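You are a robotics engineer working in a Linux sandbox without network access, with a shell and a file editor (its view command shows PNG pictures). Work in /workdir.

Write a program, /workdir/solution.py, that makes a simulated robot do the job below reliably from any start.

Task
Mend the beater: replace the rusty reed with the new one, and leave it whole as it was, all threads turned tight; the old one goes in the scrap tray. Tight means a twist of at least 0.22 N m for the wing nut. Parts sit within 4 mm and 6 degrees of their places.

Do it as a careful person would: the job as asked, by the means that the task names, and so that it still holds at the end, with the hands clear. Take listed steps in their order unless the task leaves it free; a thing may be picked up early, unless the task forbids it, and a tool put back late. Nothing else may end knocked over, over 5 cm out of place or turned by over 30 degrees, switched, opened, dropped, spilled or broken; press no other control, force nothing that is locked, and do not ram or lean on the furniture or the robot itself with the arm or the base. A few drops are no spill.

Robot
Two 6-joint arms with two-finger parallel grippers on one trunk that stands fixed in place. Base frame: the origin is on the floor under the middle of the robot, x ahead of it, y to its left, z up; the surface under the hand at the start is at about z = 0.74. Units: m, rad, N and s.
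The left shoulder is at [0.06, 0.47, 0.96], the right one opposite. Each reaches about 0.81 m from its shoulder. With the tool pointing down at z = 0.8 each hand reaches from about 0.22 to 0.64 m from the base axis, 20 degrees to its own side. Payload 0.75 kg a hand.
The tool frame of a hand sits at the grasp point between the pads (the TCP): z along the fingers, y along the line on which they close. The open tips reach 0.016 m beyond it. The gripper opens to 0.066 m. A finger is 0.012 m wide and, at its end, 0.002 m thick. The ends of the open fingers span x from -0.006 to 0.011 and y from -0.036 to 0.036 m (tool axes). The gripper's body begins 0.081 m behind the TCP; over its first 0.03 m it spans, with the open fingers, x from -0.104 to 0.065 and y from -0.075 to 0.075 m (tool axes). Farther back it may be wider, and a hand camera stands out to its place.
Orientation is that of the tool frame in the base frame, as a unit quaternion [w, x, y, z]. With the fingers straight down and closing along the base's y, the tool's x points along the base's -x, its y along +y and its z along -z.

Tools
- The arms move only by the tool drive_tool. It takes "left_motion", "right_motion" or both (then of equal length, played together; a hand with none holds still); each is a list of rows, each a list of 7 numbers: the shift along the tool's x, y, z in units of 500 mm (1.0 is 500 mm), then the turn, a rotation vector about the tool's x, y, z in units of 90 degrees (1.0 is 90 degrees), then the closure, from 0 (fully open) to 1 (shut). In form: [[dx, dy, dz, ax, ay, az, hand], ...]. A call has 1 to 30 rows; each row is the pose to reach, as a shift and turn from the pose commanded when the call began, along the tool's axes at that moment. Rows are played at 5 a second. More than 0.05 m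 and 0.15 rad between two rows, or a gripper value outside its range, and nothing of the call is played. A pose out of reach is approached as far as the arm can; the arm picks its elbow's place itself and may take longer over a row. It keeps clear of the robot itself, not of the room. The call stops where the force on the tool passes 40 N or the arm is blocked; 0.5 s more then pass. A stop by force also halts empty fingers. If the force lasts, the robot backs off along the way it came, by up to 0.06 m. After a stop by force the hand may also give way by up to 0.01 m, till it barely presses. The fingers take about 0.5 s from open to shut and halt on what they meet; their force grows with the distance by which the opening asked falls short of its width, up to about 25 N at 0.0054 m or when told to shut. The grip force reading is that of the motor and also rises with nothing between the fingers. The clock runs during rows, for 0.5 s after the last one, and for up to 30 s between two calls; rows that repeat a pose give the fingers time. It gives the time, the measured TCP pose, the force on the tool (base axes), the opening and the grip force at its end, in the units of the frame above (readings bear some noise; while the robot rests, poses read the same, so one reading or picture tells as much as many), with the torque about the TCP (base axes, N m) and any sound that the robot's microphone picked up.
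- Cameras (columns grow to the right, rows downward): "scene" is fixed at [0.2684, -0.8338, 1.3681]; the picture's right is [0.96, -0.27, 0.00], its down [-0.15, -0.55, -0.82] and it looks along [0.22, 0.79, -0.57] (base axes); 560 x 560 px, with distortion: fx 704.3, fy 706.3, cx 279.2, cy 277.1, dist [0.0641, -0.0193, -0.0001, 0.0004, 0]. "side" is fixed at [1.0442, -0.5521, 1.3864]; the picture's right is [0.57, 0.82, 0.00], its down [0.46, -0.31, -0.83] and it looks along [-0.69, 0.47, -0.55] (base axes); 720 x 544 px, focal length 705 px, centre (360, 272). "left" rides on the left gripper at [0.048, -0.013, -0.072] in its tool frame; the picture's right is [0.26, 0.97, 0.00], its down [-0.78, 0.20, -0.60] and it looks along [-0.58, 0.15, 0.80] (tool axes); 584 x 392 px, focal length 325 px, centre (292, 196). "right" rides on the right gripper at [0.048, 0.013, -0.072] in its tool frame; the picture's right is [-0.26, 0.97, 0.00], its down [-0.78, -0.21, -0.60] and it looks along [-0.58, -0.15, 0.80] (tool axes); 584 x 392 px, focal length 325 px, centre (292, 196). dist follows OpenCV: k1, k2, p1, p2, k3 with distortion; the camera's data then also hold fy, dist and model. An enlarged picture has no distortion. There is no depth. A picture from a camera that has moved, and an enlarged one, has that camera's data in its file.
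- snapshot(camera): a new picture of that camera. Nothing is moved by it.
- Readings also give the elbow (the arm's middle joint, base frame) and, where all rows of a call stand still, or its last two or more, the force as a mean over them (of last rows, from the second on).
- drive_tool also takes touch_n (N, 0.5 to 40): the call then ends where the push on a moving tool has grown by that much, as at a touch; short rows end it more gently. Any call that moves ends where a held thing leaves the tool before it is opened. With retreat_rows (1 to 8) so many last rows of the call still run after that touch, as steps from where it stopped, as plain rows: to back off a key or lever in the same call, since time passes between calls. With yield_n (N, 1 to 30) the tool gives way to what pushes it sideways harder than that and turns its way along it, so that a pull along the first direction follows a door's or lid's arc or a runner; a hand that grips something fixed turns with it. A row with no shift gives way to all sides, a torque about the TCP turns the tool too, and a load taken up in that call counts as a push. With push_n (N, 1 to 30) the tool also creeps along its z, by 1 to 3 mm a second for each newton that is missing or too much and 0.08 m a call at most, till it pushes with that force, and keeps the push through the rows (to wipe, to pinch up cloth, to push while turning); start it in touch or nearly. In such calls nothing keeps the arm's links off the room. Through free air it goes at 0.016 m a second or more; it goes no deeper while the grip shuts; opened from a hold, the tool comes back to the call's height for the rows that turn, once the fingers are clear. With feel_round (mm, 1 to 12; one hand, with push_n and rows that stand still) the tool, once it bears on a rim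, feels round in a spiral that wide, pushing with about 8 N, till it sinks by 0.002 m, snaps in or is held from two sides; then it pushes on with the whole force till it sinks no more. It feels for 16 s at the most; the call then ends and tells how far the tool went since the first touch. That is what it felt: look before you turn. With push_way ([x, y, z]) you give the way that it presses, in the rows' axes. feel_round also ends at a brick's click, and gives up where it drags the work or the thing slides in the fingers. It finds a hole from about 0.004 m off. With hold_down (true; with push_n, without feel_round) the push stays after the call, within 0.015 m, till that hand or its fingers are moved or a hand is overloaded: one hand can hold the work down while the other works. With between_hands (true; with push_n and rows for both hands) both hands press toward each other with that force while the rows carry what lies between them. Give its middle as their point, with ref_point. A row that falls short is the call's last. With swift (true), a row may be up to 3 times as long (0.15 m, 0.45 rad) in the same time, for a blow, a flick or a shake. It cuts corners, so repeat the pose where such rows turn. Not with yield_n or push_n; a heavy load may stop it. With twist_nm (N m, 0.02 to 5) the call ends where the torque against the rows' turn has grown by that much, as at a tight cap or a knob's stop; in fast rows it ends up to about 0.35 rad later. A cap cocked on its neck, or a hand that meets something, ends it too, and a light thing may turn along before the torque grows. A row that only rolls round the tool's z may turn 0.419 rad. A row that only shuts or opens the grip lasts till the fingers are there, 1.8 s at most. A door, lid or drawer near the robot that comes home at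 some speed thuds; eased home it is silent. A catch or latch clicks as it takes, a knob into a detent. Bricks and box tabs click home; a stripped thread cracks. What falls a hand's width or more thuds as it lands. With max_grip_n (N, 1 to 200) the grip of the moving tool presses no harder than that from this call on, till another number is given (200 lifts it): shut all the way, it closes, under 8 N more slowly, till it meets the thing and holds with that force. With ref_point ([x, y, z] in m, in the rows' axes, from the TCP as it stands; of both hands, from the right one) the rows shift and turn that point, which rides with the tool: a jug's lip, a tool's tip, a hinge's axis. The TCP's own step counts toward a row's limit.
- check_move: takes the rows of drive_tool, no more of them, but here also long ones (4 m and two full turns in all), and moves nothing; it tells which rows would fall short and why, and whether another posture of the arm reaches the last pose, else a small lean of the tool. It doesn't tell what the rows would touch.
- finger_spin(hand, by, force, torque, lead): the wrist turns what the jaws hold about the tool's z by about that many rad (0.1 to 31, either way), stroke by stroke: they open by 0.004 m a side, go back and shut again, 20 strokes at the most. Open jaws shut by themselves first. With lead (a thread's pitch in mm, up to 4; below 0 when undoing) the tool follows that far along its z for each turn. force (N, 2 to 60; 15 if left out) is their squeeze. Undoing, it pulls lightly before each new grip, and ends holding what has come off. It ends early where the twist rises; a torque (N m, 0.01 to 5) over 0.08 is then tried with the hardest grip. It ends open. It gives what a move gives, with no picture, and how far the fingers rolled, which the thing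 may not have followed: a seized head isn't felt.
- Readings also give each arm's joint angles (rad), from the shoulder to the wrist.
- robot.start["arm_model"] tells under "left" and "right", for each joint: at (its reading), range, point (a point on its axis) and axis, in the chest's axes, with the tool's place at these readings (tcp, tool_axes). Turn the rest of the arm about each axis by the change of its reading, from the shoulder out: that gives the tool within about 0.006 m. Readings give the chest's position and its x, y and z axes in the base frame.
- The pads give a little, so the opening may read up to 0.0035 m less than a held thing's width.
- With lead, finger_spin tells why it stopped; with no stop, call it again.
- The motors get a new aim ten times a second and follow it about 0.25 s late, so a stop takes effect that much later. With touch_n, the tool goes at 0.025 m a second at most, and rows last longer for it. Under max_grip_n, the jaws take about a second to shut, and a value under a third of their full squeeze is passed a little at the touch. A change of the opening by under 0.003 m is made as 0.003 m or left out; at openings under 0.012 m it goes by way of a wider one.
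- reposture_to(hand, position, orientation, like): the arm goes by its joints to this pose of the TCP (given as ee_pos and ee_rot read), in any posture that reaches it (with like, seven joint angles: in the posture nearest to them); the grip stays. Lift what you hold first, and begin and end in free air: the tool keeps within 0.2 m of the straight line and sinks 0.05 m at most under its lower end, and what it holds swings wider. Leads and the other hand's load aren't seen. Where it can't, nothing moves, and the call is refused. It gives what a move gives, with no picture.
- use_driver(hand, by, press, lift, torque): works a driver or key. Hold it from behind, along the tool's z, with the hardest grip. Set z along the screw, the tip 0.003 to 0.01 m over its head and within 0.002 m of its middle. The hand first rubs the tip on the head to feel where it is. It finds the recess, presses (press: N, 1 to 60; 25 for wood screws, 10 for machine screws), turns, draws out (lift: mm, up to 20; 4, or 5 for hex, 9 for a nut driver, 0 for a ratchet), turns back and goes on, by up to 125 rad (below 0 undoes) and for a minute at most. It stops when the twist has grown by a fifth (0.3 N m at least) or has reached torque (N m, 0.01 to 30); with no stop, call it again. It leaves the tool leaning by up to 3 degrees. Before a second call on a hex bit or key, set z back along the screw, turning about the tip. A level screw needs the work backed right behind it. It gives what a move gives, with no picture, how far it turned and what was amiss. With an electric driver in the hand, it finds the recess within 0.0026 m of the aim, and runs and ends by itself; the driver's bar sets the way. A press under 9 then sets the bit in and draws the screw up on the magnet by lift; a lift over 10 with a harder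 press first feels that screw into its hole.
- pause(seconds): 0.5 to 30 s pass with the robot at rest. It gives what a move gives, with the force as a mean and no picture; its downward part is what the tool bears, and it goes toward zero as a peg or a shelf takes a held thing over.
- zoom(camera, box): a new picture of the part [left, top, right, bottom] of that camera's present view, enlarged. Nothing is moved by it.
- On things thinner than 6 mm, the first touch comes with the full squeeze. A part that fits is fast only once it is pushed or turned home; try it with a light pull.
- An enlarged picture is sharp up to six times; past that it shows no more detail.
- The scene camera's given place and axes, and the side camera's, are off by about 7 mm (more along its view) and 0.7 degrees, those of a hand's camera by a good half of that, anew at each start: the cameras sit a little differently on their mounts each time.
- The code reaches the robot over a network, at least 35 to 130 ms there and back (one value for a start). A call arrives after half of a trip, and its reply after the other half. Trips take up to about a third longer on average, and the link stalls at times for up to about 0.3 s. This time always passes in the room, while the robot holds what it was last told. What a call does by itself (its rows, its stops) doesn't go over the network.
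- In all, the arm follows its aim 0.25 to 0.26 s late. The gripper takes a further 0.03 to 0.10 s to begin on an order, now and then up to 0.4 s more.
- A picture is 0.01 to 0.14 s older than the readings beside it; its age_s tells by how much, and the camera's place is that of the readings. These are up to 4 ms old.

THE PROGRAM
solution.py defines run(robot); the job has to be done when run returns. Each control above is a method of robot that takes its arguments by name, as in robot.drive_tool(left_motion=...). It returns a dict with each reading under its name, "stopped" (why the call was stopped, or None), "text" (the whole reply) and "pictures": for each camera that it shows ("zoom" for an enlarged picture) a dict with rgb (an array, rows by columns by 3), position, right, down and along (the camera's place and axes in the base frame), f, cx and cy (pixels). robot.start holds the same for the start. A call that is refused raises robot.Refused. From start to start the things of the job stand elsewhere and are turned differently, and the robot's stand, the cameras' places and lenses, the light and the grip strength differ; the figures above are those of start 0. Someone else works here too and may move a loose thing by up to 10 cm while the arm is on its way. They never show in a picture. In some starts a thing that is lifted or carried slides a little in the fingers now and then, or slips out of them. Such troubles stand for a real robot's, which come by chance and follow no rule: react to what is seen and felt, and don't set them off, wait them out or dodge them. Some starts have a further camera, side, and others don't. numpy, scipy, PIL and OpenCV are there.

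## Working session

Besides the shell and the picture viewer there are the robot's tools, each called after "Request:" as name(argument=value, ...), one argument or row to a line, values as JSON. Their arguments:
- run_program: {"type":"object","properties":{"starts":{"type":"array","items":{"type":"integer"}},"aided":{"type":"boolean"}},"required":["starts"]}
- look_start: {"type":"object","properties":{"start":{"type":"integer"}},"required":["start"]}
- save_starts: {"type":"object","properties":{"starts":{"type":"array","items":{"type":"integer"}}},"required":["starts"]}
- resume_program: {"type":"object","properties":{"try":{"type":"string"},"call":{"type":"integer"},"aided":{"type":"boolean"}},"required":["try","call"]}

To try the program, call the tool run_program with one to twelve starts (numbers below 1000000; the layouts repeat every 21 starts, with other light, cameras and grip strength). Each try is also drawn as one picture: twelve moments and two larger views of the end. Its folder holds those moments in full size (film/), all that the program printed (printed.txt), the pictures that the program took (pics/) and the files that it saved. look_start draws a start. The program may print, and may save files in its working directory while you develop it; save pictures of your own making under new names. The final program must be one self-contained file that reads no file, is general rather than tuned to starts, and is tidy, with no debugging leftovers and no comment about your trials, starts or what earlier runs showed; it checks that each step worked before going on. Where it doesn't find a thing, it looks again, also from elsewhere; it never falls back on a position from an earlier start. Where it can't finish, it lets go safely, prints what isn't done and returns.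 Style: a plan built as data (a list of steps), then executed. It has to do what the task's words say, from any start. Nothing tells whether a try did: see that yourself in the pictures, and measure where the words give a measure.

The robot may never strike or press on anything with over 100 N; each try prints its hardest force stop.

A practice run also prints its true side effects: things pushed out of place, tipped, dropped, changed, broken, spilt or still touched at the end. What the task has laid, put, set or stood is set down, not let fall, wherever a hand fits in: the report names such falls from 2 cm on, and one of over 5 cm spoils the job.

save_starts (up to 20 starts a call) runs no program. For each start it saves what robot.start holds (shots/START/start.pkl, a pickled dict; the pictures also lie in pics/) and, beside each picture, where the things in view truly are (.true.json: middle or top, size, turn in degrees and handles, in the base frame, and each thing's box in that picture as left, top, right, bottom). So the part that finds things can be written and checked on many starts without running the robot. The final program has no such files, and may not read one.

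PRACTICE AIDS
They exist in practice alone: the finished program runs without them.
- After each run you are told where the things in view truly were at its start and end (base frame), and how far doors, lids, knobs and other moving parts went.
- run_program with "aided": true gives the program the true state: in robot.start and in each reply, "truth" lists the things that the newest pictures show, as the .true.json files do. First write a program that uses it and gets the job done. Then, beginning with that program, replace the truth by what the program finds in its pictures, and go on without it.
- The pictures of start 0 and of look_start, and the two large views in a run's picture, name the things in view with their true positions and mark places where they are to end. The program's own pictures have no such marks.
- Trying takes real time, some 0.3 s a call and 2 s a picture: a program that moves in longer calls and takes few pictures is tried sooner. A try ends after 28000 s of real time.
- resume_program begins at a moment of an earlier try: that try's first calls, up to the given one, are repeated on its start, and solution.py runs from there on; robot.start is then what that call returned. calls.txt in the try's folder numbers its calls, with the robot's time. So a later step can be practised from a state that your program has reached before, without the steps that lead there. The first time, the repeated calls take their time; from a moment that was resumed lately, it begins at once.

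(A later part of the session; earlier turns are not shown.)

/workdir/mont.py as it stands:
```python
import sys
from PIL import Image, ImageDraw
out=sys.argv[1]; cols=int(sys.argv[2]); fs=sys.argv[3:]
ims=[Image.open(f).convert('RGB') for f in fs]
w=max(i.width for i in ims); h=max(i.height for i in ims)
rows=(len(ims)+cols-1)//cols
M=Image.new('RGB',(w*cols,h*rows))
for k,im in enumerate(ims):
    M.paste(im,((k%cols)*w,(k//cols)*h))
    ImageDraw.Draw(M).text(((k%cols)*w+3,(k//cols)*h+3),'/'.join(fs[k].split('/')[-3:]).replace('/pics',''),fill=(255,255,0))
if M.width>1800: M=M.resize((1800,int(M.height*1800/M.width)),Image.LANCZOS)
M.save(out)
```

Request:
run_program(
  starts=[336,337,338,339,340,341,342,343,344,345,346,347],
)

```text
start 336: the program ran to its end; ended at 1567 s after 644 calls; force stops 0; side effects: none; picture: runs/035_start336/film.png
truly, at the start (base frame, m): new reed middle [0.488, -0.389, 0.795], turned -9.0 degrees; reed cap middle [0.51, -0.155, 0.863], turned -90.0 degrees; wing nut middle [0.51, -0.026, 0.885], turned -90.0 degrees; wing nut middle [0.51, -0.284, 0.885], turned -90.0 degrees; rusty reed middle [0.51, -0.155, 0.815], turned -90.0 degrees; scrap top [0.507, 0.128, 0.744], turned -93.0 degrees; scrap tray middle [0.507, 0.128, 0.752], turned -93.0 degrees; loom beater middle [0.51, -0.155, 0.813], turned -90.0 degrees; reed block middle [0.488, -0.389, 0.754], turned -99.0 degrees; star knob middle [0.49, 0.28, 0.75], turned -90.0 degrees; wick pin middle [0.591, 0.291, 0.811], turned -90.0 degrees
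truly, at the end (base frame, m): new reed middle [0.509, -0.15, 0.815], turned 91.0 degrees; reed cap middle [0.509, -0.15, 0.863], turned 91.0 degrees; wing nut middle [0.508, -0.022, 0.885], turned 87.0 degrees; wing nut middle [0.511, -0.28, 0.885], turned -119.0 degrees; rusty reed middle [0.51, 0.141, 0.75], turned -3.0 degrees; scrap top [0.507, 0.128, 0.744], turned -93.0 degrees; wick bar middle [0.37, 0.385, 0.746], turned -90.0 degrees; wick pin middle [0.591, 0.339, 0.811], turned -90.0 degrees; reed block middle [0.488, -0.389, 0.754], turned -99.0 degrees; wick pin middle [0.591, 0.291, 0.811], turned -90.0 degrees; star knob middle [0.49, 0.35, 0.75], turned -90.0 degrees; star knob middle [0.49, 0.28, 0.75], turned -90.0 degrees; mould base middle [0.485, 0.525, 0.806], turned -90.0 degrees
The right nut is tight: it bears 0.35 N m as read.
The left nut is tight: it bears 0.35 N m as read.
Trying to put the beater back in its place: the beater did not get to its place.
The beater is mended.

start 337: the program ran to its end; ended at 1440 s after 594 calls; force stops 0; side effects: none; picture: runs/035_start337/film.png
truly, at the start (base frame, m): new reed middle [0.469, -0.307, 0.795], turned -4.0 degrees; reed cap middle [0.51, -0.105, 0.863], turned -90.0 degrees; wing nut middle [0.51, 0.024, 0.885], turned -90.0 degrees; wing nut middle [0.51, -0.234, 0.885], turned -90.0 degrees; rusty reed middle [0.51, -0.105, 0.815], turned -90.0 degrees; scrap top [0.49, 0.18, 0.744], turned -104.0 degrees; scrap tray middle [0.49, 0.18, 0.752], turned -104.0 degrees; loom beater middle [0.51, -0.105, 0.813], turned -90.0 degrees; star knob middle [0.49, 0.33, 0.75], turned -90.0 degrees; wick pin middle [0.591, 0.341, 0.811], turned -90.0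 degrees; wick pin middle [0.591, 0.389, 0.811], turned -90.0 degrees; star knob middle [0.49, 0.4, 0.75], turned -90.0 degrees; wick bar middle [0.37, 0.435, 0.746], turned -90.0 degrees; pin block middle [0.59, 0.365, 0.762], turned -90.0 degrees; reed block middle [0.469, -0.307, 0.754], turned -94.0 degrees
truly, at the end (base frame, m): new reed middle [0.514, -0.107, 0.815], turned -90.0 degrees; reed cap middle [0.514, -0.108, 0.863], turned -90.0 degrees; wing nut middle [0.514, 0.02, 0.885], turned -121.0 degrees; wing nut middle [0.514, -0.238, 0.885], turned -136.0 degrees; rusty reed middle [0.496, 0.193, 0.75], turned -14.0 degrees; scrap top [0.49, 0.18, 0.744], turned -104.0 degrees; wick bar middle [0.37, 0.435, 0.746], turned -90.0 degrees; wick pin middle [0.591, 0.389, 0.811], turned -90.0 degrees; wick pin middle [0.591, 0.341, 0.811], turned -90.0 degrees; reed block middle [0.469, -0.308, 0.754], turned -94.0 degrees; star knob middle [0.49, 0.4, 0.75], turned -90.0 degrees; star knob middle [0.49, 0.33, 0.75], turned -90.0 degrees; mould base middle [0.485, 0.575, 0.806], turned -90.0 degrees
The right nut is tight: it bears 0.35 N m as read.
The left nut is tight: it bears 0.35 N m as read.
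The beater is mended.

start 338: the program ran to its end; ended at 1352 s after 578 calls; force stops 0; side effects: none; picture: runs/035_start338/film.png
truly, at the start (base frame, m): new reed middle [0.542, -0.35, 0.795], turned -6.0 degrees; reed cap middle [0.46, -0.105, 0.863], turned -90.0 degrees; wing nut middle [0.46, 0.024, 0.885], turned -90.0 degrees; wing nut middle [0.46, -0.234, 0.885], turned -90.0 degrees; rusty reed middle [0.46, -0.105, 0.815], turned -90.0 degrees; scrap top [0.464, 0.159, 0.744], turned -78.0 degrees; loom beater middle [0.46, -0.105, 0.813], turned -90.0 degrees; scrap tray middle [0.464, 0.159, 0.752], turned -78.0 degrees; wick pin middle [0.541, 0.341, 0.811], turned -90.0 degrees; star knob middle [0.44, 0.33, 0.75], turned -90.0 degrees; wick pin middle [0.541, 0.389, 0.811], turned -90.0 degrees; beater leaflet middle [0.738, -0.054, 0.873], turned -87.0 degrees
truly, at the end (base frame, m): new reed middle [0.46, -0.109, 0.815], turned -90.0 degrees; reed cap middle [0.46, -0.108, 0.863], turned -90.0 degrees; wing nut middle [0.461, 0.02, 0.885], turned -119.0 degrees; wing nut middle [0.46, -0.238, 0.885], turned -121.0 degrees; rusty reed middle [0.528, 0.187, 0.75], turned 27.0 degrees; scrap top [0.532, 0.174, 0.744], turned -63.0 degrees; wick pin middle [0.541, 0.389, 0.811], turned -90.0 degrees; wick pin middle [0.541, 0.341, 0.811], turned -90.0 degrees; wick bar middle [0.32, 0.435, 0.746], turned -90.0 degrees; star knob middle [0.44, 0.4, 0.75], turned -90.0 degrees; star knob middle [0.44, 0.33, 0.75], turned -90.0 degrees; pin block middle [0.54, 0.365, 0.762], turned -90.0 degrees; reed block middle [0.541, -0.352, 0.754], turned -96.0 degrees; mould base middle [0.435, 0.575, 0.806], turned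 -90.0 degrees
The right nut is tight: it bears 0.35 N m as read.
The left nut is tight: it bears 0.34 N m as read.
The beater is mended.

start 339: the program ran to its end; ended at 1495 s after 629 calls; force stops 0; side effects: none; picture: runs/035_start339/film.png
truly, at the start (base frame, m): new reed middle [0.408, -0.177, 0.795], turned -18.0 degrees; reed cap middle [0.46, 0.045, 0.863], turned -90.0 degrees; wing nut middle [0.46, 0.174, 0.885], turned -90.0 degrees; wing nut middle [0.46, -0.084, 0.885], turned -90.0 degrees; rusty reed middle [0.46, 0.045, 0.815], turned -90.0 degrees; scrap top [0.472, 0.305, 0.744], turned -81.0 degrees; reed block middle [0.408, -0.177, 0.754], turned -108.0 degrees; loom beater middle [0.46, 0.045, 0.813], turned -90.0 degrees; scrap tray middle [0.472, 0.305, 0.752], turned -81.0 degrees
truly, at the end (base frame, m): new reed middle [0.456, 0.045, 0.815], turned -91.0 degrees; reed cap middle [0.456, 0.045, 0.863], turned -91.0 degrees; wing nut middle [0.459, 0.175, 0.885], turned 71.0 degrees; wing nut middle [0.454, -0.083, 0.885], turned -119.0 degrees; rusty reed middle [0.474, 0.319, 0.75], turned 9.0 degrees; scrap top [0.472, 0.305, 0.744], turned -81.0 degrees; wick pin middle [0.541, 0.491, 0.811], turned -90.0 degrees; wick pin middle [0.541, 0.539, 0.811], turned -90.0 degrees; star knob middle [0.44, 0.48, 0.75], turned -90.0 degrees; scrap tray middle [0.472, 0.305, 0.752], turned -81.0 degrees; wick bar middle [0.32, 0.585, 0.746], turned -90.0 degrees; star knob middle [0.44, 0.55, 0.75], turned -90.0 degrees; reed block middle [0.408, -0.178, 0.754], turned -107.0 degrees; pin block middle [0.54, 0.515, 0.762], turned -90.0 degrees
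The right nut is tight: it bears 0.35 N m as read.
The left nut is tight: it bears 0.35 N m as read.
The beater is mended.

start 340: the program ran to its end; ended at 1691 s after 672 calls; force stops 0; side effects: none; picture: runs/035_start340/film.png
truly, at the start (base frame, m): new reed middle [0.463, -0.26, 0.795], turned -2.0 degrees; reed cap middle [0.46, -0.055, 0.863], turned -90.0 degrees; wing nut middle [0.46, 0.074, 0.885], turned -90.0 degrees; wing nut middle [0.46, -0.184, 0.885], turned -90.0 degrees; rusty reed middle [0.46, -0.055, 0.815], turned -90.0 degrees; scrap top [0.4, 0.225, 0.744], turned -73.0 degrees; loom beater middle [0.46, -0.055, 0.813], turned -90.0 degrees; reed block middle [0.463, -0.26, 0.754], turned -92.0 degrees; scrap tray middle [0.4, 0.225, 0.752], turned -73.0 degrees; wick pin middle [0.541, 0.391, 0.811], turned -90.0 degrees
truly, at the end (base frame, m): new reed middle [0.461, -0.057, 0.815], turned -90.0 degrees; reed cap middle [0.461, -0.06, 0.863], turned -90.0 degrees; wing nut middle [0.461, 0.07, 0.885], turned 64.0 degrees; wing nut middle [0.461, -0.188, 0.885], turned -122.0 degrees; rusty reed middle [0.397, 0.238, 0.75], turned 17.0 degrees; scrap top [0.4, 0.225, 0.744], turned -73.0 degrees; wick pin middle [0.541, 0.391, 0.811], turned -90.0 degrees; wick pin middle [0.541, 0.439, 0.811], turned -90.0 degrees; wick bar middle [0.32, 0.485, 0.746], turned -90.0 degrees; star knob middle [0.44, 0.38, 0.75], turned -90.0 degrees; star knob middle [0.44, 0.45, 0.75], turned -90.0 degrees; scrap tray middle [0.4, 0.225, 0.752], turned -73.0 degrees; reed block middle [0.463, -0.261, 0.754], turned -92.0 degrees; pin block middle [0.54, 0.415, 0.762], turned -90.0 degrees
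The right nut is tight: it bears 0.35 N m as read.
Trying to screw the left nut on tight: the left nut sits askew in the fingers.
The left nut is tight: it bears 0.35 N m as read.
The beater is mended.

start 341: the program ran to its end; ended at 1538 s after 603 calls; force stops 0; side effects: none; picture: runs/035_start341/film.png
truly, at the start (base frame, m): new reed middle [0.373, -0.184, 0.795], turned -1.0 degrees; reed cap middle [0.46, 0.045, 0.863], turned -90.0 degrees; wing nut middle [0.46, 0.174, 0.885], turned -90.0 degrees; wing nut middle [0.46, -0.084, 0.885], turned -90.0 degrees; rusty reed middle [0.46, 0.045, 0.815], turned -90.0 degrees; scrap top [0.401, 0.304, 0.744], turned -91.0 degrees; reed block middle [0.373, -0.184, 0.754], turned -91.0 degrees; loom beater middle [0.46, 0.045, 0.813], turned -90.0 degrees; scrap tray middle [0.401, 0.304, 0.752], turned -91.0 degrees; beater leaflet middle [0.685, 0.095, 0.873], turned -97.0 degrees
truly, at the end (base frame, m): new reed middle [0.464, 0.05, 0.815], turned -91.0 degrees; reed cap middle [0.465, 0.048, 0.863], turned -91.0 degrees; wing nut middle [0.466, 0.178, 0.885], turned 59.0 degrees; wing nut middle [0.463, -0.08, 0.885], turned -124.0 degrees; rusty reed middle [0.403, 0.318, 0.75], turned -1.0 degrees; scrap top [0.401, 0.304, 0.744], turned -91.0 degrees; wick pin middle [0.541, 0.491, 0.811], turned -90.0 degrees; scrap tray middle [0.401, 0.304, 0.752], turned -91.0 degrees; wick pin middle [0.541, 0.539, 0.811], turned -90.0 degrees; star knob middle [0.44, 0.48, 0.75], turned -90.0 degrees; wick bar middle [0.32, 0.585, 0.746], turned -90.0 degrees; reed block middle [0.373, -0.184, 0.754], turned -91.0 degrees; star knob middle [0.44, 0.55, 0.75], turned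 -90.0 degrees; pin block middle [0.54, 0.515, 0.762], turned -90.0 degrees
The right nut is tight: it bears 0.35 N m as read.
The left nut is tight: it bears 0.35 N m as read.
The beater is mended.

start 342: the program ran to its end; ended at 1364 s after 548 calls; force stops 0; side effects: none; picture: runs/035_start342/film.png
truly, at the start (base frame, m): new reed middle [0.47, -0.188, 0.795], turned -10.0 degrees; reed cap middle [0.41, 0.045, 0.863], turned -90.0 degrees; wing nut middle [0.41, 0.174, 0.885], turned -90.0 degrees; wing nut middle [0.41, -0.084, 0.885], turned -90.0 degrees; rusty reed middle [0.41, 0.045, 0.815], turned -90.0 degrees; scrap top [0.425, 0.321, 0.744], turned -101.0 degrees; loom beater middle [0.41, 0.045, 0.813], turned -90.0 degrees; scrap tray middle [0.425, 0.321, 0.752], turned -101.0 degrees; reed block middle [0.47, -0.188, 0.754], turned -100.0 degrees; wick pin middle [0.491, 0.491, 0.811], turned -90.0 degrees; star knob middle [0.39, 0.48, 0.75], turned -90.0 degrees; wick pin middle [0.491, 0.539, 0.811], turned -90.0 degrees; beater leaflet middle [0.72, -0.021, 0.873], turned -87.0 degrees; pin block middle [0.49, 0.515, 0.762], turned -90.0 degrees; star knob middle [0.39, 0.55, 0.75], turned -90.0 degrees
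truly, at the end (base frame, m): new reed middle [0.418, 0.053, 0.815], turned -90.0 degrees; reed cap middle [0.418, 0.05, 0.863], turned -90.0 degrees; wing nut middle [0.417, 0.18, 0.885], turned -152.0 degrees; wing nut middle [0.419, -0.078, 0.885], turned -119.0 degrees; rusty reed middle [0.435, 0.305, 0.75], turned -11.0 degrees; scrap top [0.425, 0.321, 0.744], turned -101.0 degrees; wick pin middle [0.491, 0.491, 0.811], turned -90.0 degrees; wick pin middle [0.491, 0.539, 0.811], turned -90.0 degrees; star knob middle [0.39, 0.48, 0.75], turned -90.0 degrees; scrap tray middle [0.425, 0.321, 0.752], turned -101.0 degrees; star knob middle [0.39, 0.55, 0.75], turned -90.0 degrees; wick bar middle [0.27, 0.585, 0.746], turned -90.0 degrees; pin block middle [0.49, 0.515, 0.762], turned -90.0 degrees; reed block middle [0.469, -0.188, 0.754], turned -100.0 degrees
The right nut is tight: it bears 0.35 N m as read.
The left nut is tight: it bears 0.35 N m as read.
The beater is mended.

start 343: the program ran to its end; ended at 1896 s after 767 calls; force stops 0; side effects: none; picture: runs/035_start343/film.png
truly, at the start (base frame, m): new reed middle [0.406, -0.181, 0.795], turned 19.0 degrees; reed cap middle [0.41, 0.045, 0.863], turned -90.0 degrees; wing nut middle [0.41, 0.174, 0.885], turned -90.0 degrees; wing nut middle [0.41, -0.084, 0.885], turned -90.0 degrees; rusty reed middle [0.41, 0.045, 0.815], turned -90.0 degrees; scrap top [0.419, 0.336, 0.744], turned -70.0 degrees; loom beater middle [0.41, 0.045, 0.813], turned -90.0 degrees; reed block middle [0.406, -0.181, 0.754], turned -71.0 degrees; scrap tray middle [0.419, 0.336, 0.752], turned -70.0 degrees; wick pin middle [0.491, 0.491, 0.811], turned -90.0 degrees
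truly, at the end (base frame, m): new reed middle [0.399, 0.047, 0.815], turned 90.0 degrees; reed cap middle [0.399, 0.045, 0.863], turned -90.0 degrees; wing nut middle [0.399, 0.174, 0.885], turned -118.0 degrees; wing nut middle [0.399, -0.084, 0.885], turned -121.0 degrees; rusty reed middle [0.415, 0.348, 0.75], turned 20.0 degrees; scrap top [0.419, 0.336, 0.744], turned -70.0 degrees; wick pin middle [0.491, 0.491, 0.811], turned -90.0 degrees; star knob middle [0.39, 0.48, 0.75], turned -90.0 degrees; scrap tray middle [0.419, 0.336, 0.752], turned -70.0 degrees; star knob middle [0.39, 0.55, 0.75], turned -90.0 degrees; wick bar middle [0.27, 0.585, 0.746], turned -90.0 degrees; pin block middle [0.49, 0.515, 0.762], turned -90.0 degrees; reed block middle [0.406, -0.181, 0.754], turned -71.0 degrees
The right nut is tight: it bears 0.35 N m as read.
Trying to screw the left nut on tight: the left nut sits askew in the fingers.
Trying to screw the left nut on tight: the left nut has been moved.
Trying to screw the left nut on tight: the left nut sits askew in the fingers.
Trying to screw the left nut on tight: the left nut sits askew in the fingers.
The left nut is tight: it bears 0.33 N m as read.
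The beater is mended.

start 344: the program ran to its end; ended at 1538 s after 596 calls; force stops 0; side effects: none; picture: runs/035_start344/film.png
truly, at the start (base frame, m): new reed middle [0.432, -0.177, 0.795], turned -3.0 degrees; reed cap middle [0.46, 0.045, 0.863], turned -90.0 degrees; wing nut middle [0.46, 0.174, 0.885], turned -90.0 degrees; wing nut middle [0.46, -0.084, 0.885], turned -90.0 degrees; rusty reed middle [0.46, 0.045, 0.815], turned -90.0 degrees; scrap top [0.443, 0.319, 0.744], turned -70.0 degrees; reed block middle [0.432, -0.177, 0.754], turned -93.0 degrees; loom beater middle [0.46, 0.045, 0.813], turned -90.0 degrees; scrap tray middle [0.443, 0.319, 0.752], turned -70.0 degrees
truly, at the end (base frame, m): new reed middle [0.46, 0.05, 0.815], turned -90.0 degrees; reed cap middle [0.46, 0.048, 0.863], turned -90.0 degrees; wing nut middle [0.459, 0.177, 0.885], turned -120.0 degrees; wing nut middle [0.461, -0.081, 0.885], turned -119.0 degrees; rusty reed middle [0.441, 0.332, 0.75], turned 20.0 degrees; scrap top [0.443, 0.319, 0.744], turned -70.0 degrees; wick pin middle [0.541, 0.491, 0.811], turned -90.0 degrees; wick pin middle [0.541, 0.539, 0.811], turned -90.0 degrees; scrap tray middle [0.443, 0.319, 0.752], turned -70.0 degrees; star knob middle [0.44, 0.48, 0.75], turned -90.0 degrees; wick bar middle [0.32, 0.585, 0.746], turned -90.0 degrees; star knob middle [0.44, 0.55, 0.75], turned -90.0 degrees; reed block middle [0.432, -0.177, 0.754], turned -93.0 degrees; pin block middle [0.54, 0.515, 0.762], turned -90.0 degrees
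The right nut is tight: it bears 0.35 N m as read.
The left nut is tight: it bears 0.35 N m as read.
The beater is mended.

start 345: the program ran to its end; ended at 1430 s after 606 calls; force stops 0; side effects: none; picture: runs/035_start345/film.png
truly, at the start (base frame, m): new reed middle [0.402, -0.4, 0.795], turned 2.0 degrees; reed cap middle [0.46, -0.155, 0.863], turned -90.0 degrees; wing nut middle [0.46, -0.026, 0.885], turned -90.0 degrees; wing nut middle [0.46, -0.284, 0.885], turned -90.0 degrees; rusty reed middle [0.46, -0.155, 0.815], turned -90.0 degrees; scrap top [0.415, 0.11, 0.744], turned -102.0 degrees; reed block middle [0.402, -0.4, 0.754], turned -88.0 degrees; scrap tray middle [0.415, 0.11, 0.752], turned -102.0 degrees; loom beater middle [0.46, -0.155, 0.813], turned -90.0 degrees; wick pin middle [0.541, 0.291, 0.811], turned -90.0 degrees; star knob middle [0.44, 0.28, 0.75], turned -90.0 degrees; wick pin middle [0.541, 0.339, 0.811], turned -90.0 degrees
truly, at the end (base frame, m): new reed middle [0.459, -0.154, 0.815], turned -91.0 degrees; reed cap middle [0.459, -0.153, 0.863], turned -91.0 degrees; wing nut middle [0.461, -0.025, 0.885], turned -141.0 degrees; wing nut middle [0.458, -0.283, 0.885], turned -121.0 degrees; rusty reed middle [0.416, 0.124, 0.75], turned -12.0 degrees; scrap top [0.415, 0.111, 0.744], turned -102.0 degrees; wick bar middle [0.32, 0.385, 0.746], turned -90.0 degrees; wick pin middle [0.541, 0.339, 0.811], turned -90.0 degrees; wick pin middle [0.541, 0.291, 0.811], turned -90.0 degrees; reed block middle [0.402, -0.4, 0.754], turned -88.0 degrees; star knob middle [0.44, 0.35, 0.75], turned -90.0 degrees; star knob middle [0.44, 0.28, 0.75], turned -90.0 degrees; mould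 base middle [0.435, 0.525, 0.806], turned -90.0 degrees; pin block middle [0.54, 0.315, 0.762], turned -90.0 degrees; loom beater middle [0.459, -0.154, 0.813], turned -91.0 degrees
The right nut is tight: it bears 0.35 N m as read.
The left nut is tight: it bears 0.38 N m as read.
The beater is mended.

start 346: the program ran to its end; ended at 1417 s after 610 calls; force stops 0; side effects: none; picture: runs/035_start346/film.png
truly, at the start (base frame, m): new reed middle [0.387, -0.343, 0.795], turned -7.0 degrees; reed cap middle [0.46, -0.105, 0.863], turned -90.0 degrees; wing nut middle [0.46, 0.024, 0.885], turned -90.0 degrees; wing nut middle [0.46, -0.234, 0.885], turned -90.0 degrees; rusty reed middle [0.46, -0.105, 0.815], turned -90.0 degrees; scrap top [0.403, 0.139, 0.744], turned -97.0 degrees; scrap tray middle [0.403, 0.139, 0.752], turned -97.0 degrees; loom beater middle [0.46, -0.105, 0.813], turned -90.0 degrees; reed block middle [0.387, -0.343, 0.754], turned -97.0 degrees; wick pin middle [0.541, 0.341, 0.811], turned -90.0 degrees; star knob middle [0.44, 0.33, 0.75], turned -90.0 degrees; wick pin middle [0.541, 0.389, 0.811], turned -90.0 degrees
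truly, at the end (base frame, m): new reed middle [0.458, -0.1, 0.815], turned 90.0 degrees; reed cap middle [0.458, -0.099, 0.863], turned -90.0 degrees; wing nut middle [0.458, 0.029, 0.885], turned -119.0 degrees; wing nut middle [0.458, -0.229, 0.885], turned -123.0 degrees; rusty reed middle [0.411, 0.131, 0.75], turned 173.0 degrees; scrap top [0.403, 0.139, 0.744], turned -97.0 degrees; wick pin middle [0.541, 0.389, 0.811], turned -90.0 degrees; wick pin middle [0.541, 0.341, 0.811], turned -90.0 degrees; wick bar middle [0.32, 0.435, 0.746], turned -90.0 degrees; reed block middle [0.387, -0.343, 0.754], turned -96.0 degrees; star knob middle [0.44, 0.33, 0.75], turned -90.0 degrees; pin block middle [0.54, 0.365, 0.762], turned -90.0 degrees; scrap tray middle [0.403, 0.139, 0.752], turned -97.0 degrees
Trying to screw the right nut on tight: the right nut has been moved.
The right nut is tight: it bears 0.35 N m as read.
The left nut is tight: it bears 0.35 N m as read.
The beater is mended.

start 347: the program ran to its end; ended at 1478 s after 608 calls; force stops 0; side effects: none; picture: runs/035_start347/film.png
truly, at the start (base frame, m): new reed middle [0.44, -0.293, 0.795], turned -3.0 degrees; reed cap middle [0.46, -0.055, 0.863], turned -90.0 degrees; wing nut middle [0.46, 0.074, 0.885], turned -90.0 degrees; wing nut middle [0.46, -0.184, 0.885], turned -90.0 degrees; rusty reed middle [0.46, -0.055, 0.815], turned -90.0 degrees; scrap top [0.406, 0.228, 0.744], turned -104.0 degrees; loom beater middle [0.46, -0.055, 0.813], turned -90.0 degrees; reed block middle [0.44, -0.293, 0.754], turned -93.0 degrees; scrap tray middle [0.406, 0.228, 0.752], turned -104.0 degrees
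truly, at the end (base frame, m): new reed middle [0.46, -0.054, 0.815], turned 89.0 degrees; reed cap middle [0.461, -0.056, 0.863], turned -91.0 degrees; wing nut middle [0.461, 0.073, 0.885], turned -121.0 degrees; wing nut middle [0.459, -0.185, 0.885], turned -120.0 degrees; rusty reed middle [0.403, 0.215, 0.75], turned -14.0 degrees; scrap top [0.406, 0.228, 0.744], turned -104.0 degrees; wick pin middle [0.541, 0.391, 0.811], turned -90.0 degrees; wick pin middle [0.541, 0.439, 0.811], turned -90.0 degrees; wick bar middle [0.32, 0.485, 0.746], turned -90.0 degrees; star knob middle [0.44, 0.38, 0.75], turned -90.0 degrees; star knob middle [0.44, 0.45, 0.75], turned -90.0 degrees; reed block middle [0.44, -0.293, 0.754], turned -93.0 degrees; scrap tray middle [0.406, 0.228, 0.752], turned -104.0 degrees; pin block middle [0.54, 0.415, 0.762], turned -90.0 degrees
Trying to screw the right nut on tight: the right nut is not where it was.
The right nut is tight: it bears 0.35 N m as read.
The left nut is tight: it bears 0.35 N m as read.
The beater is mended.
```

```bash
cd /workdir; cmp solution.py old/v33/solution.py && echo same; ls runs/035_start343 runs/035_start343/film; ls runs/035_start343/pics | wc -l; for s in $(seq 336 347); do echo "== $s $(grep -ci 'thud\|crack\|left the tool' runs/035_start$s/calls.txt)"; done; head -5 runs/035_start343/calls.txt | cut -c1-250
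```

```text
same
runs/035_start343:
calls.txt
film
film.png
pics
printed.txt
solution.py

runs/035_start343/film:
00_0s.png
01_49s.png
02_100s.png
03_200s.png
04_327s.png
05_458s.png
06_703s.png
07_922s.png
08_1141s.png
09_1335s.png
10_1655s.png
11_1896s.png
460
== 336 0
== 337 0
== 338 0
== 339 0
== 340 0
== 341 0
== 342 0
== 343 0
== 344 0
== 345 0
== 346 0
== 347 0
1 0.8 s reposture_to
2 1.7 s reposture_to
3 5.1 s drive_tool
4 8.7 s drive_tool
5 8.8 s snapshot
```

View /workdir/runs/035_start336/film.png

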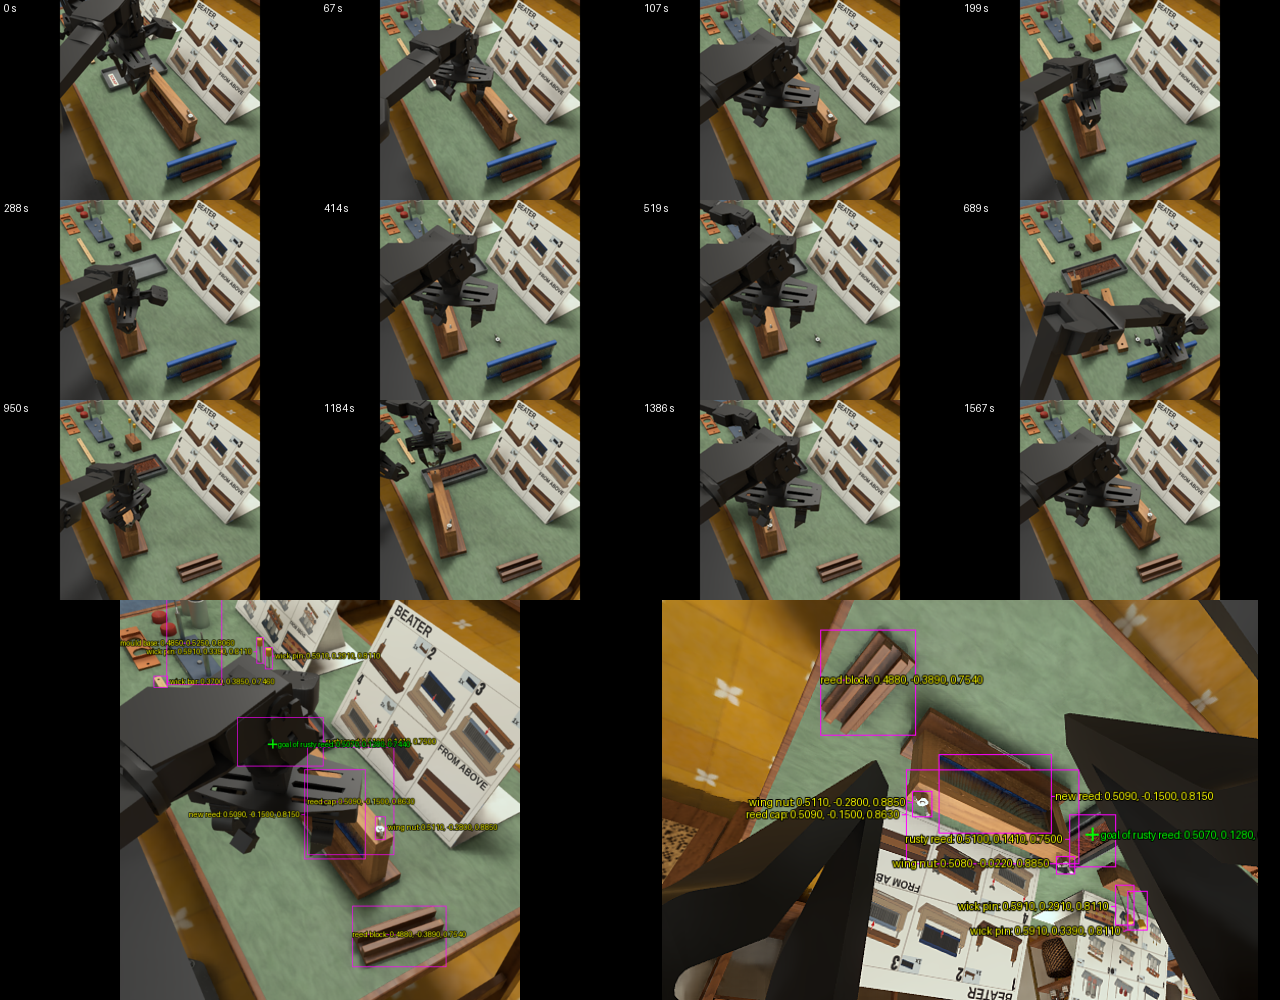

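View /workdir/runs/035_start338/film.png

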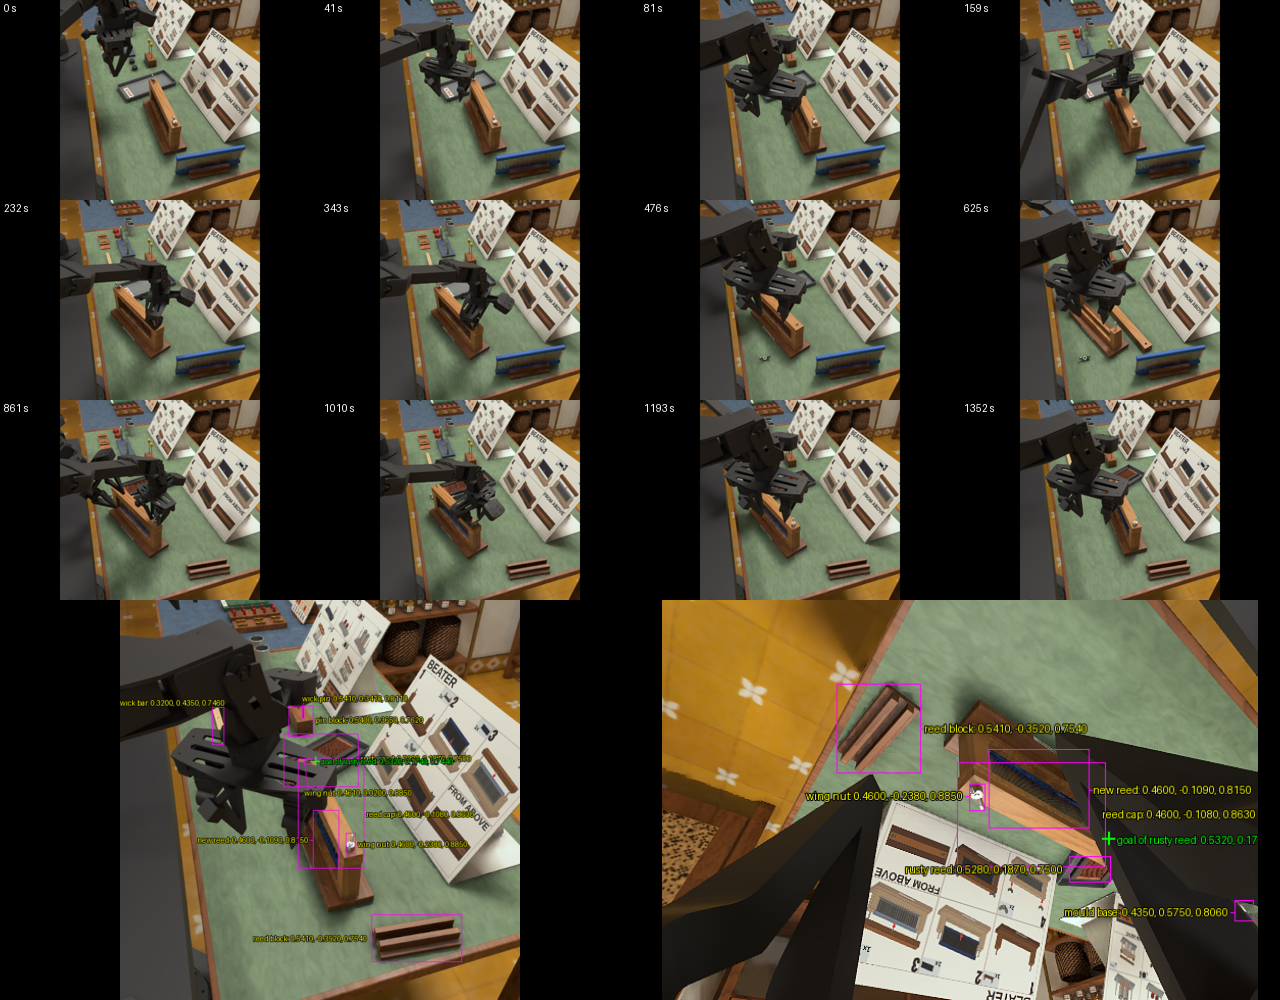

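View /workdir/runs/035_start343/film.png

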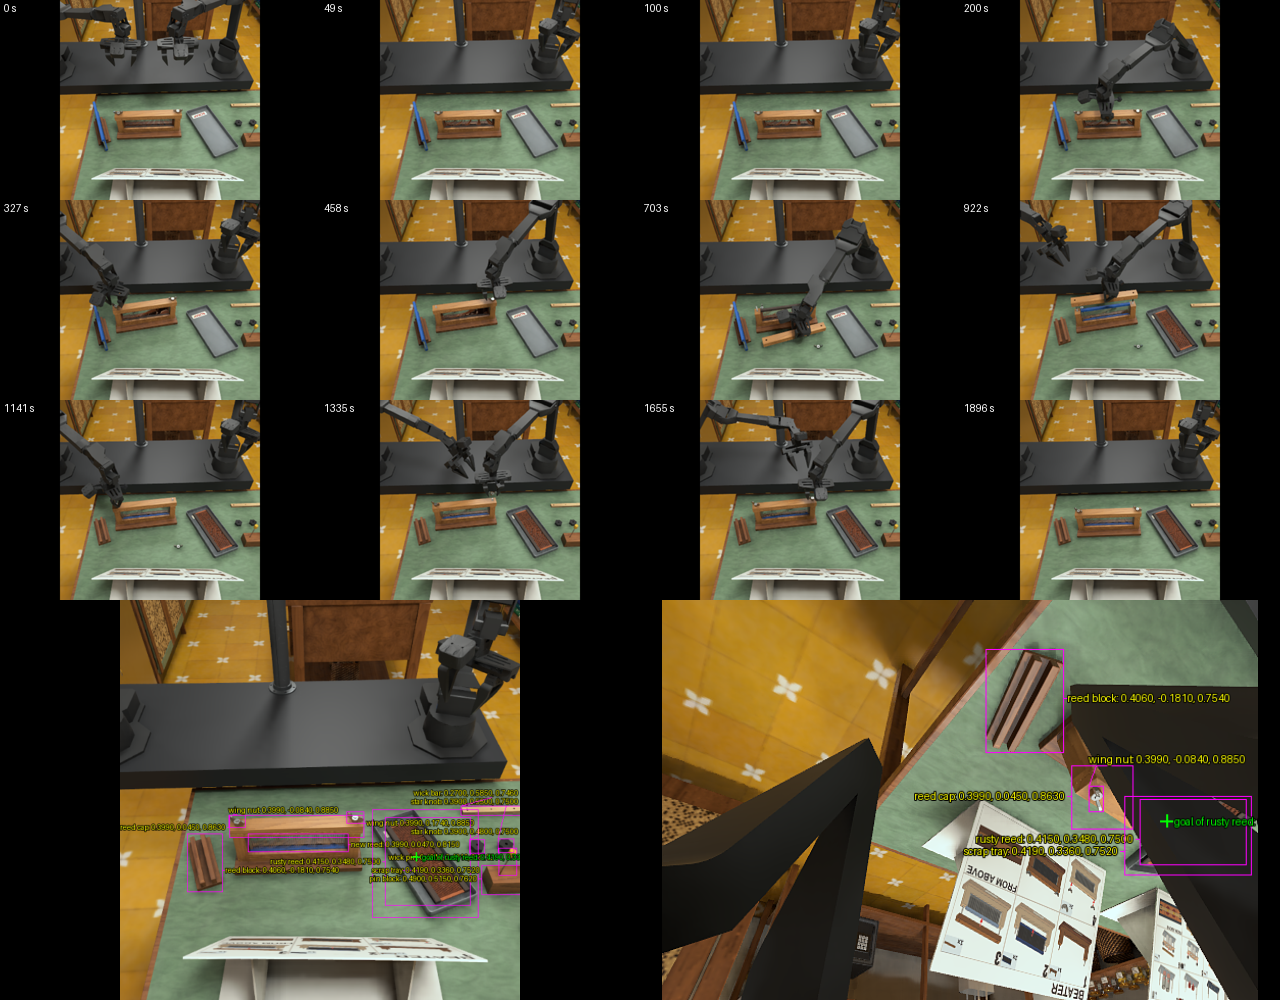

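```bash
cd /workdir; echo "slip-outs / thuds in unaided tries:"; for d in runs/030_* runs/031_* runs/034_* runs/035_*; do n=$(cat $d/printed.txt | grep -c "left the tool"); t=$(cat $d/trace.txt 2>/dev/null | grep -c thud); [ "$n$t" != "00" ] && echo "$d left=$n thud=$t $(grep 'left the tool' $d/printed.txt | cut -c1-40 | sort -u | tr '\n' ' ')"; done; echo; grep -H "Trying" runs/035_*/printed.txt | cut -c6-; ls runs/035_start338/pics | grep -i "scene.*png" | tr '\n' ' '; ls runs/035_start338/film; python mont.py /tmp/m338.png 4 $(ls runs/035_start338/film/*.png | head -8)
```

```text
slip-outs / thuds in unaided tries:
runs/030_start310 left=1 thud=0 Trying to put the cap back: the right ar 
runs/031_start302 left=1 thud=0 Trying to put the cap back: the left arm 
runs/034_start332 left=1 thud=0 Trying to take off the cap: the right ar 
runs/034_start335 left=2 thud=1 Trying to take off the cap: the right ar 

035_start336/printed.txt:Trying to put the beater back in its place: the beater did not get to its place.
035_start340/printed.txt:Trying to screw the left nut on tight: the left nut sits askew in the fingers.
035_start343/printed.txt:Trying to screw the left nut on tight: the left nut sits askew in the fingers.
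035_start343/printed.txt:Trying to screw the left nut on tight: the left nut has been moved.
035_start343/printed.txt:Trying to screw the left nut on tight: the left nut sits askew in the fingers.
035_start343/printed.txt:Trying to screw the left nut on tight: the left nut sits askew in the fingers.
035_start346/printed.txt:Trying to screw the right nut on tight: the right nut has been moved.
035_start347/printed.txt:Trying to screw the right nut on tight: the right nut is not where it was.
000_scene.png 006_scene.png 032_scene.png 033_scene.png 040_scene.png 283_scene.png 00_0s.png
01_41s.png
02_81s.png
03_159s.png
04_232s.png
05_343s.png
06_476s.png
07_625s.png
08_861s.png
09_1010s.png
10_1193s.png
11_1352s.png
```

View /tmp/m338.png

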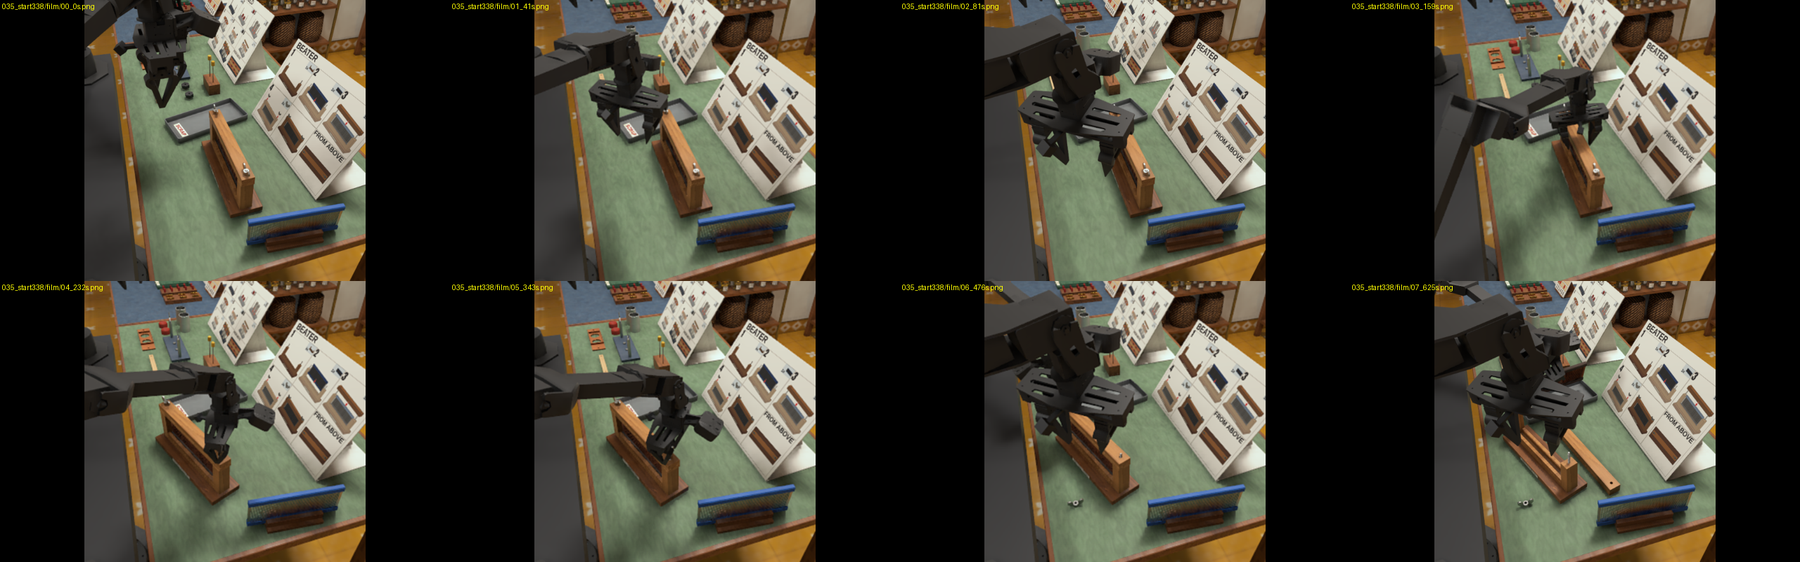

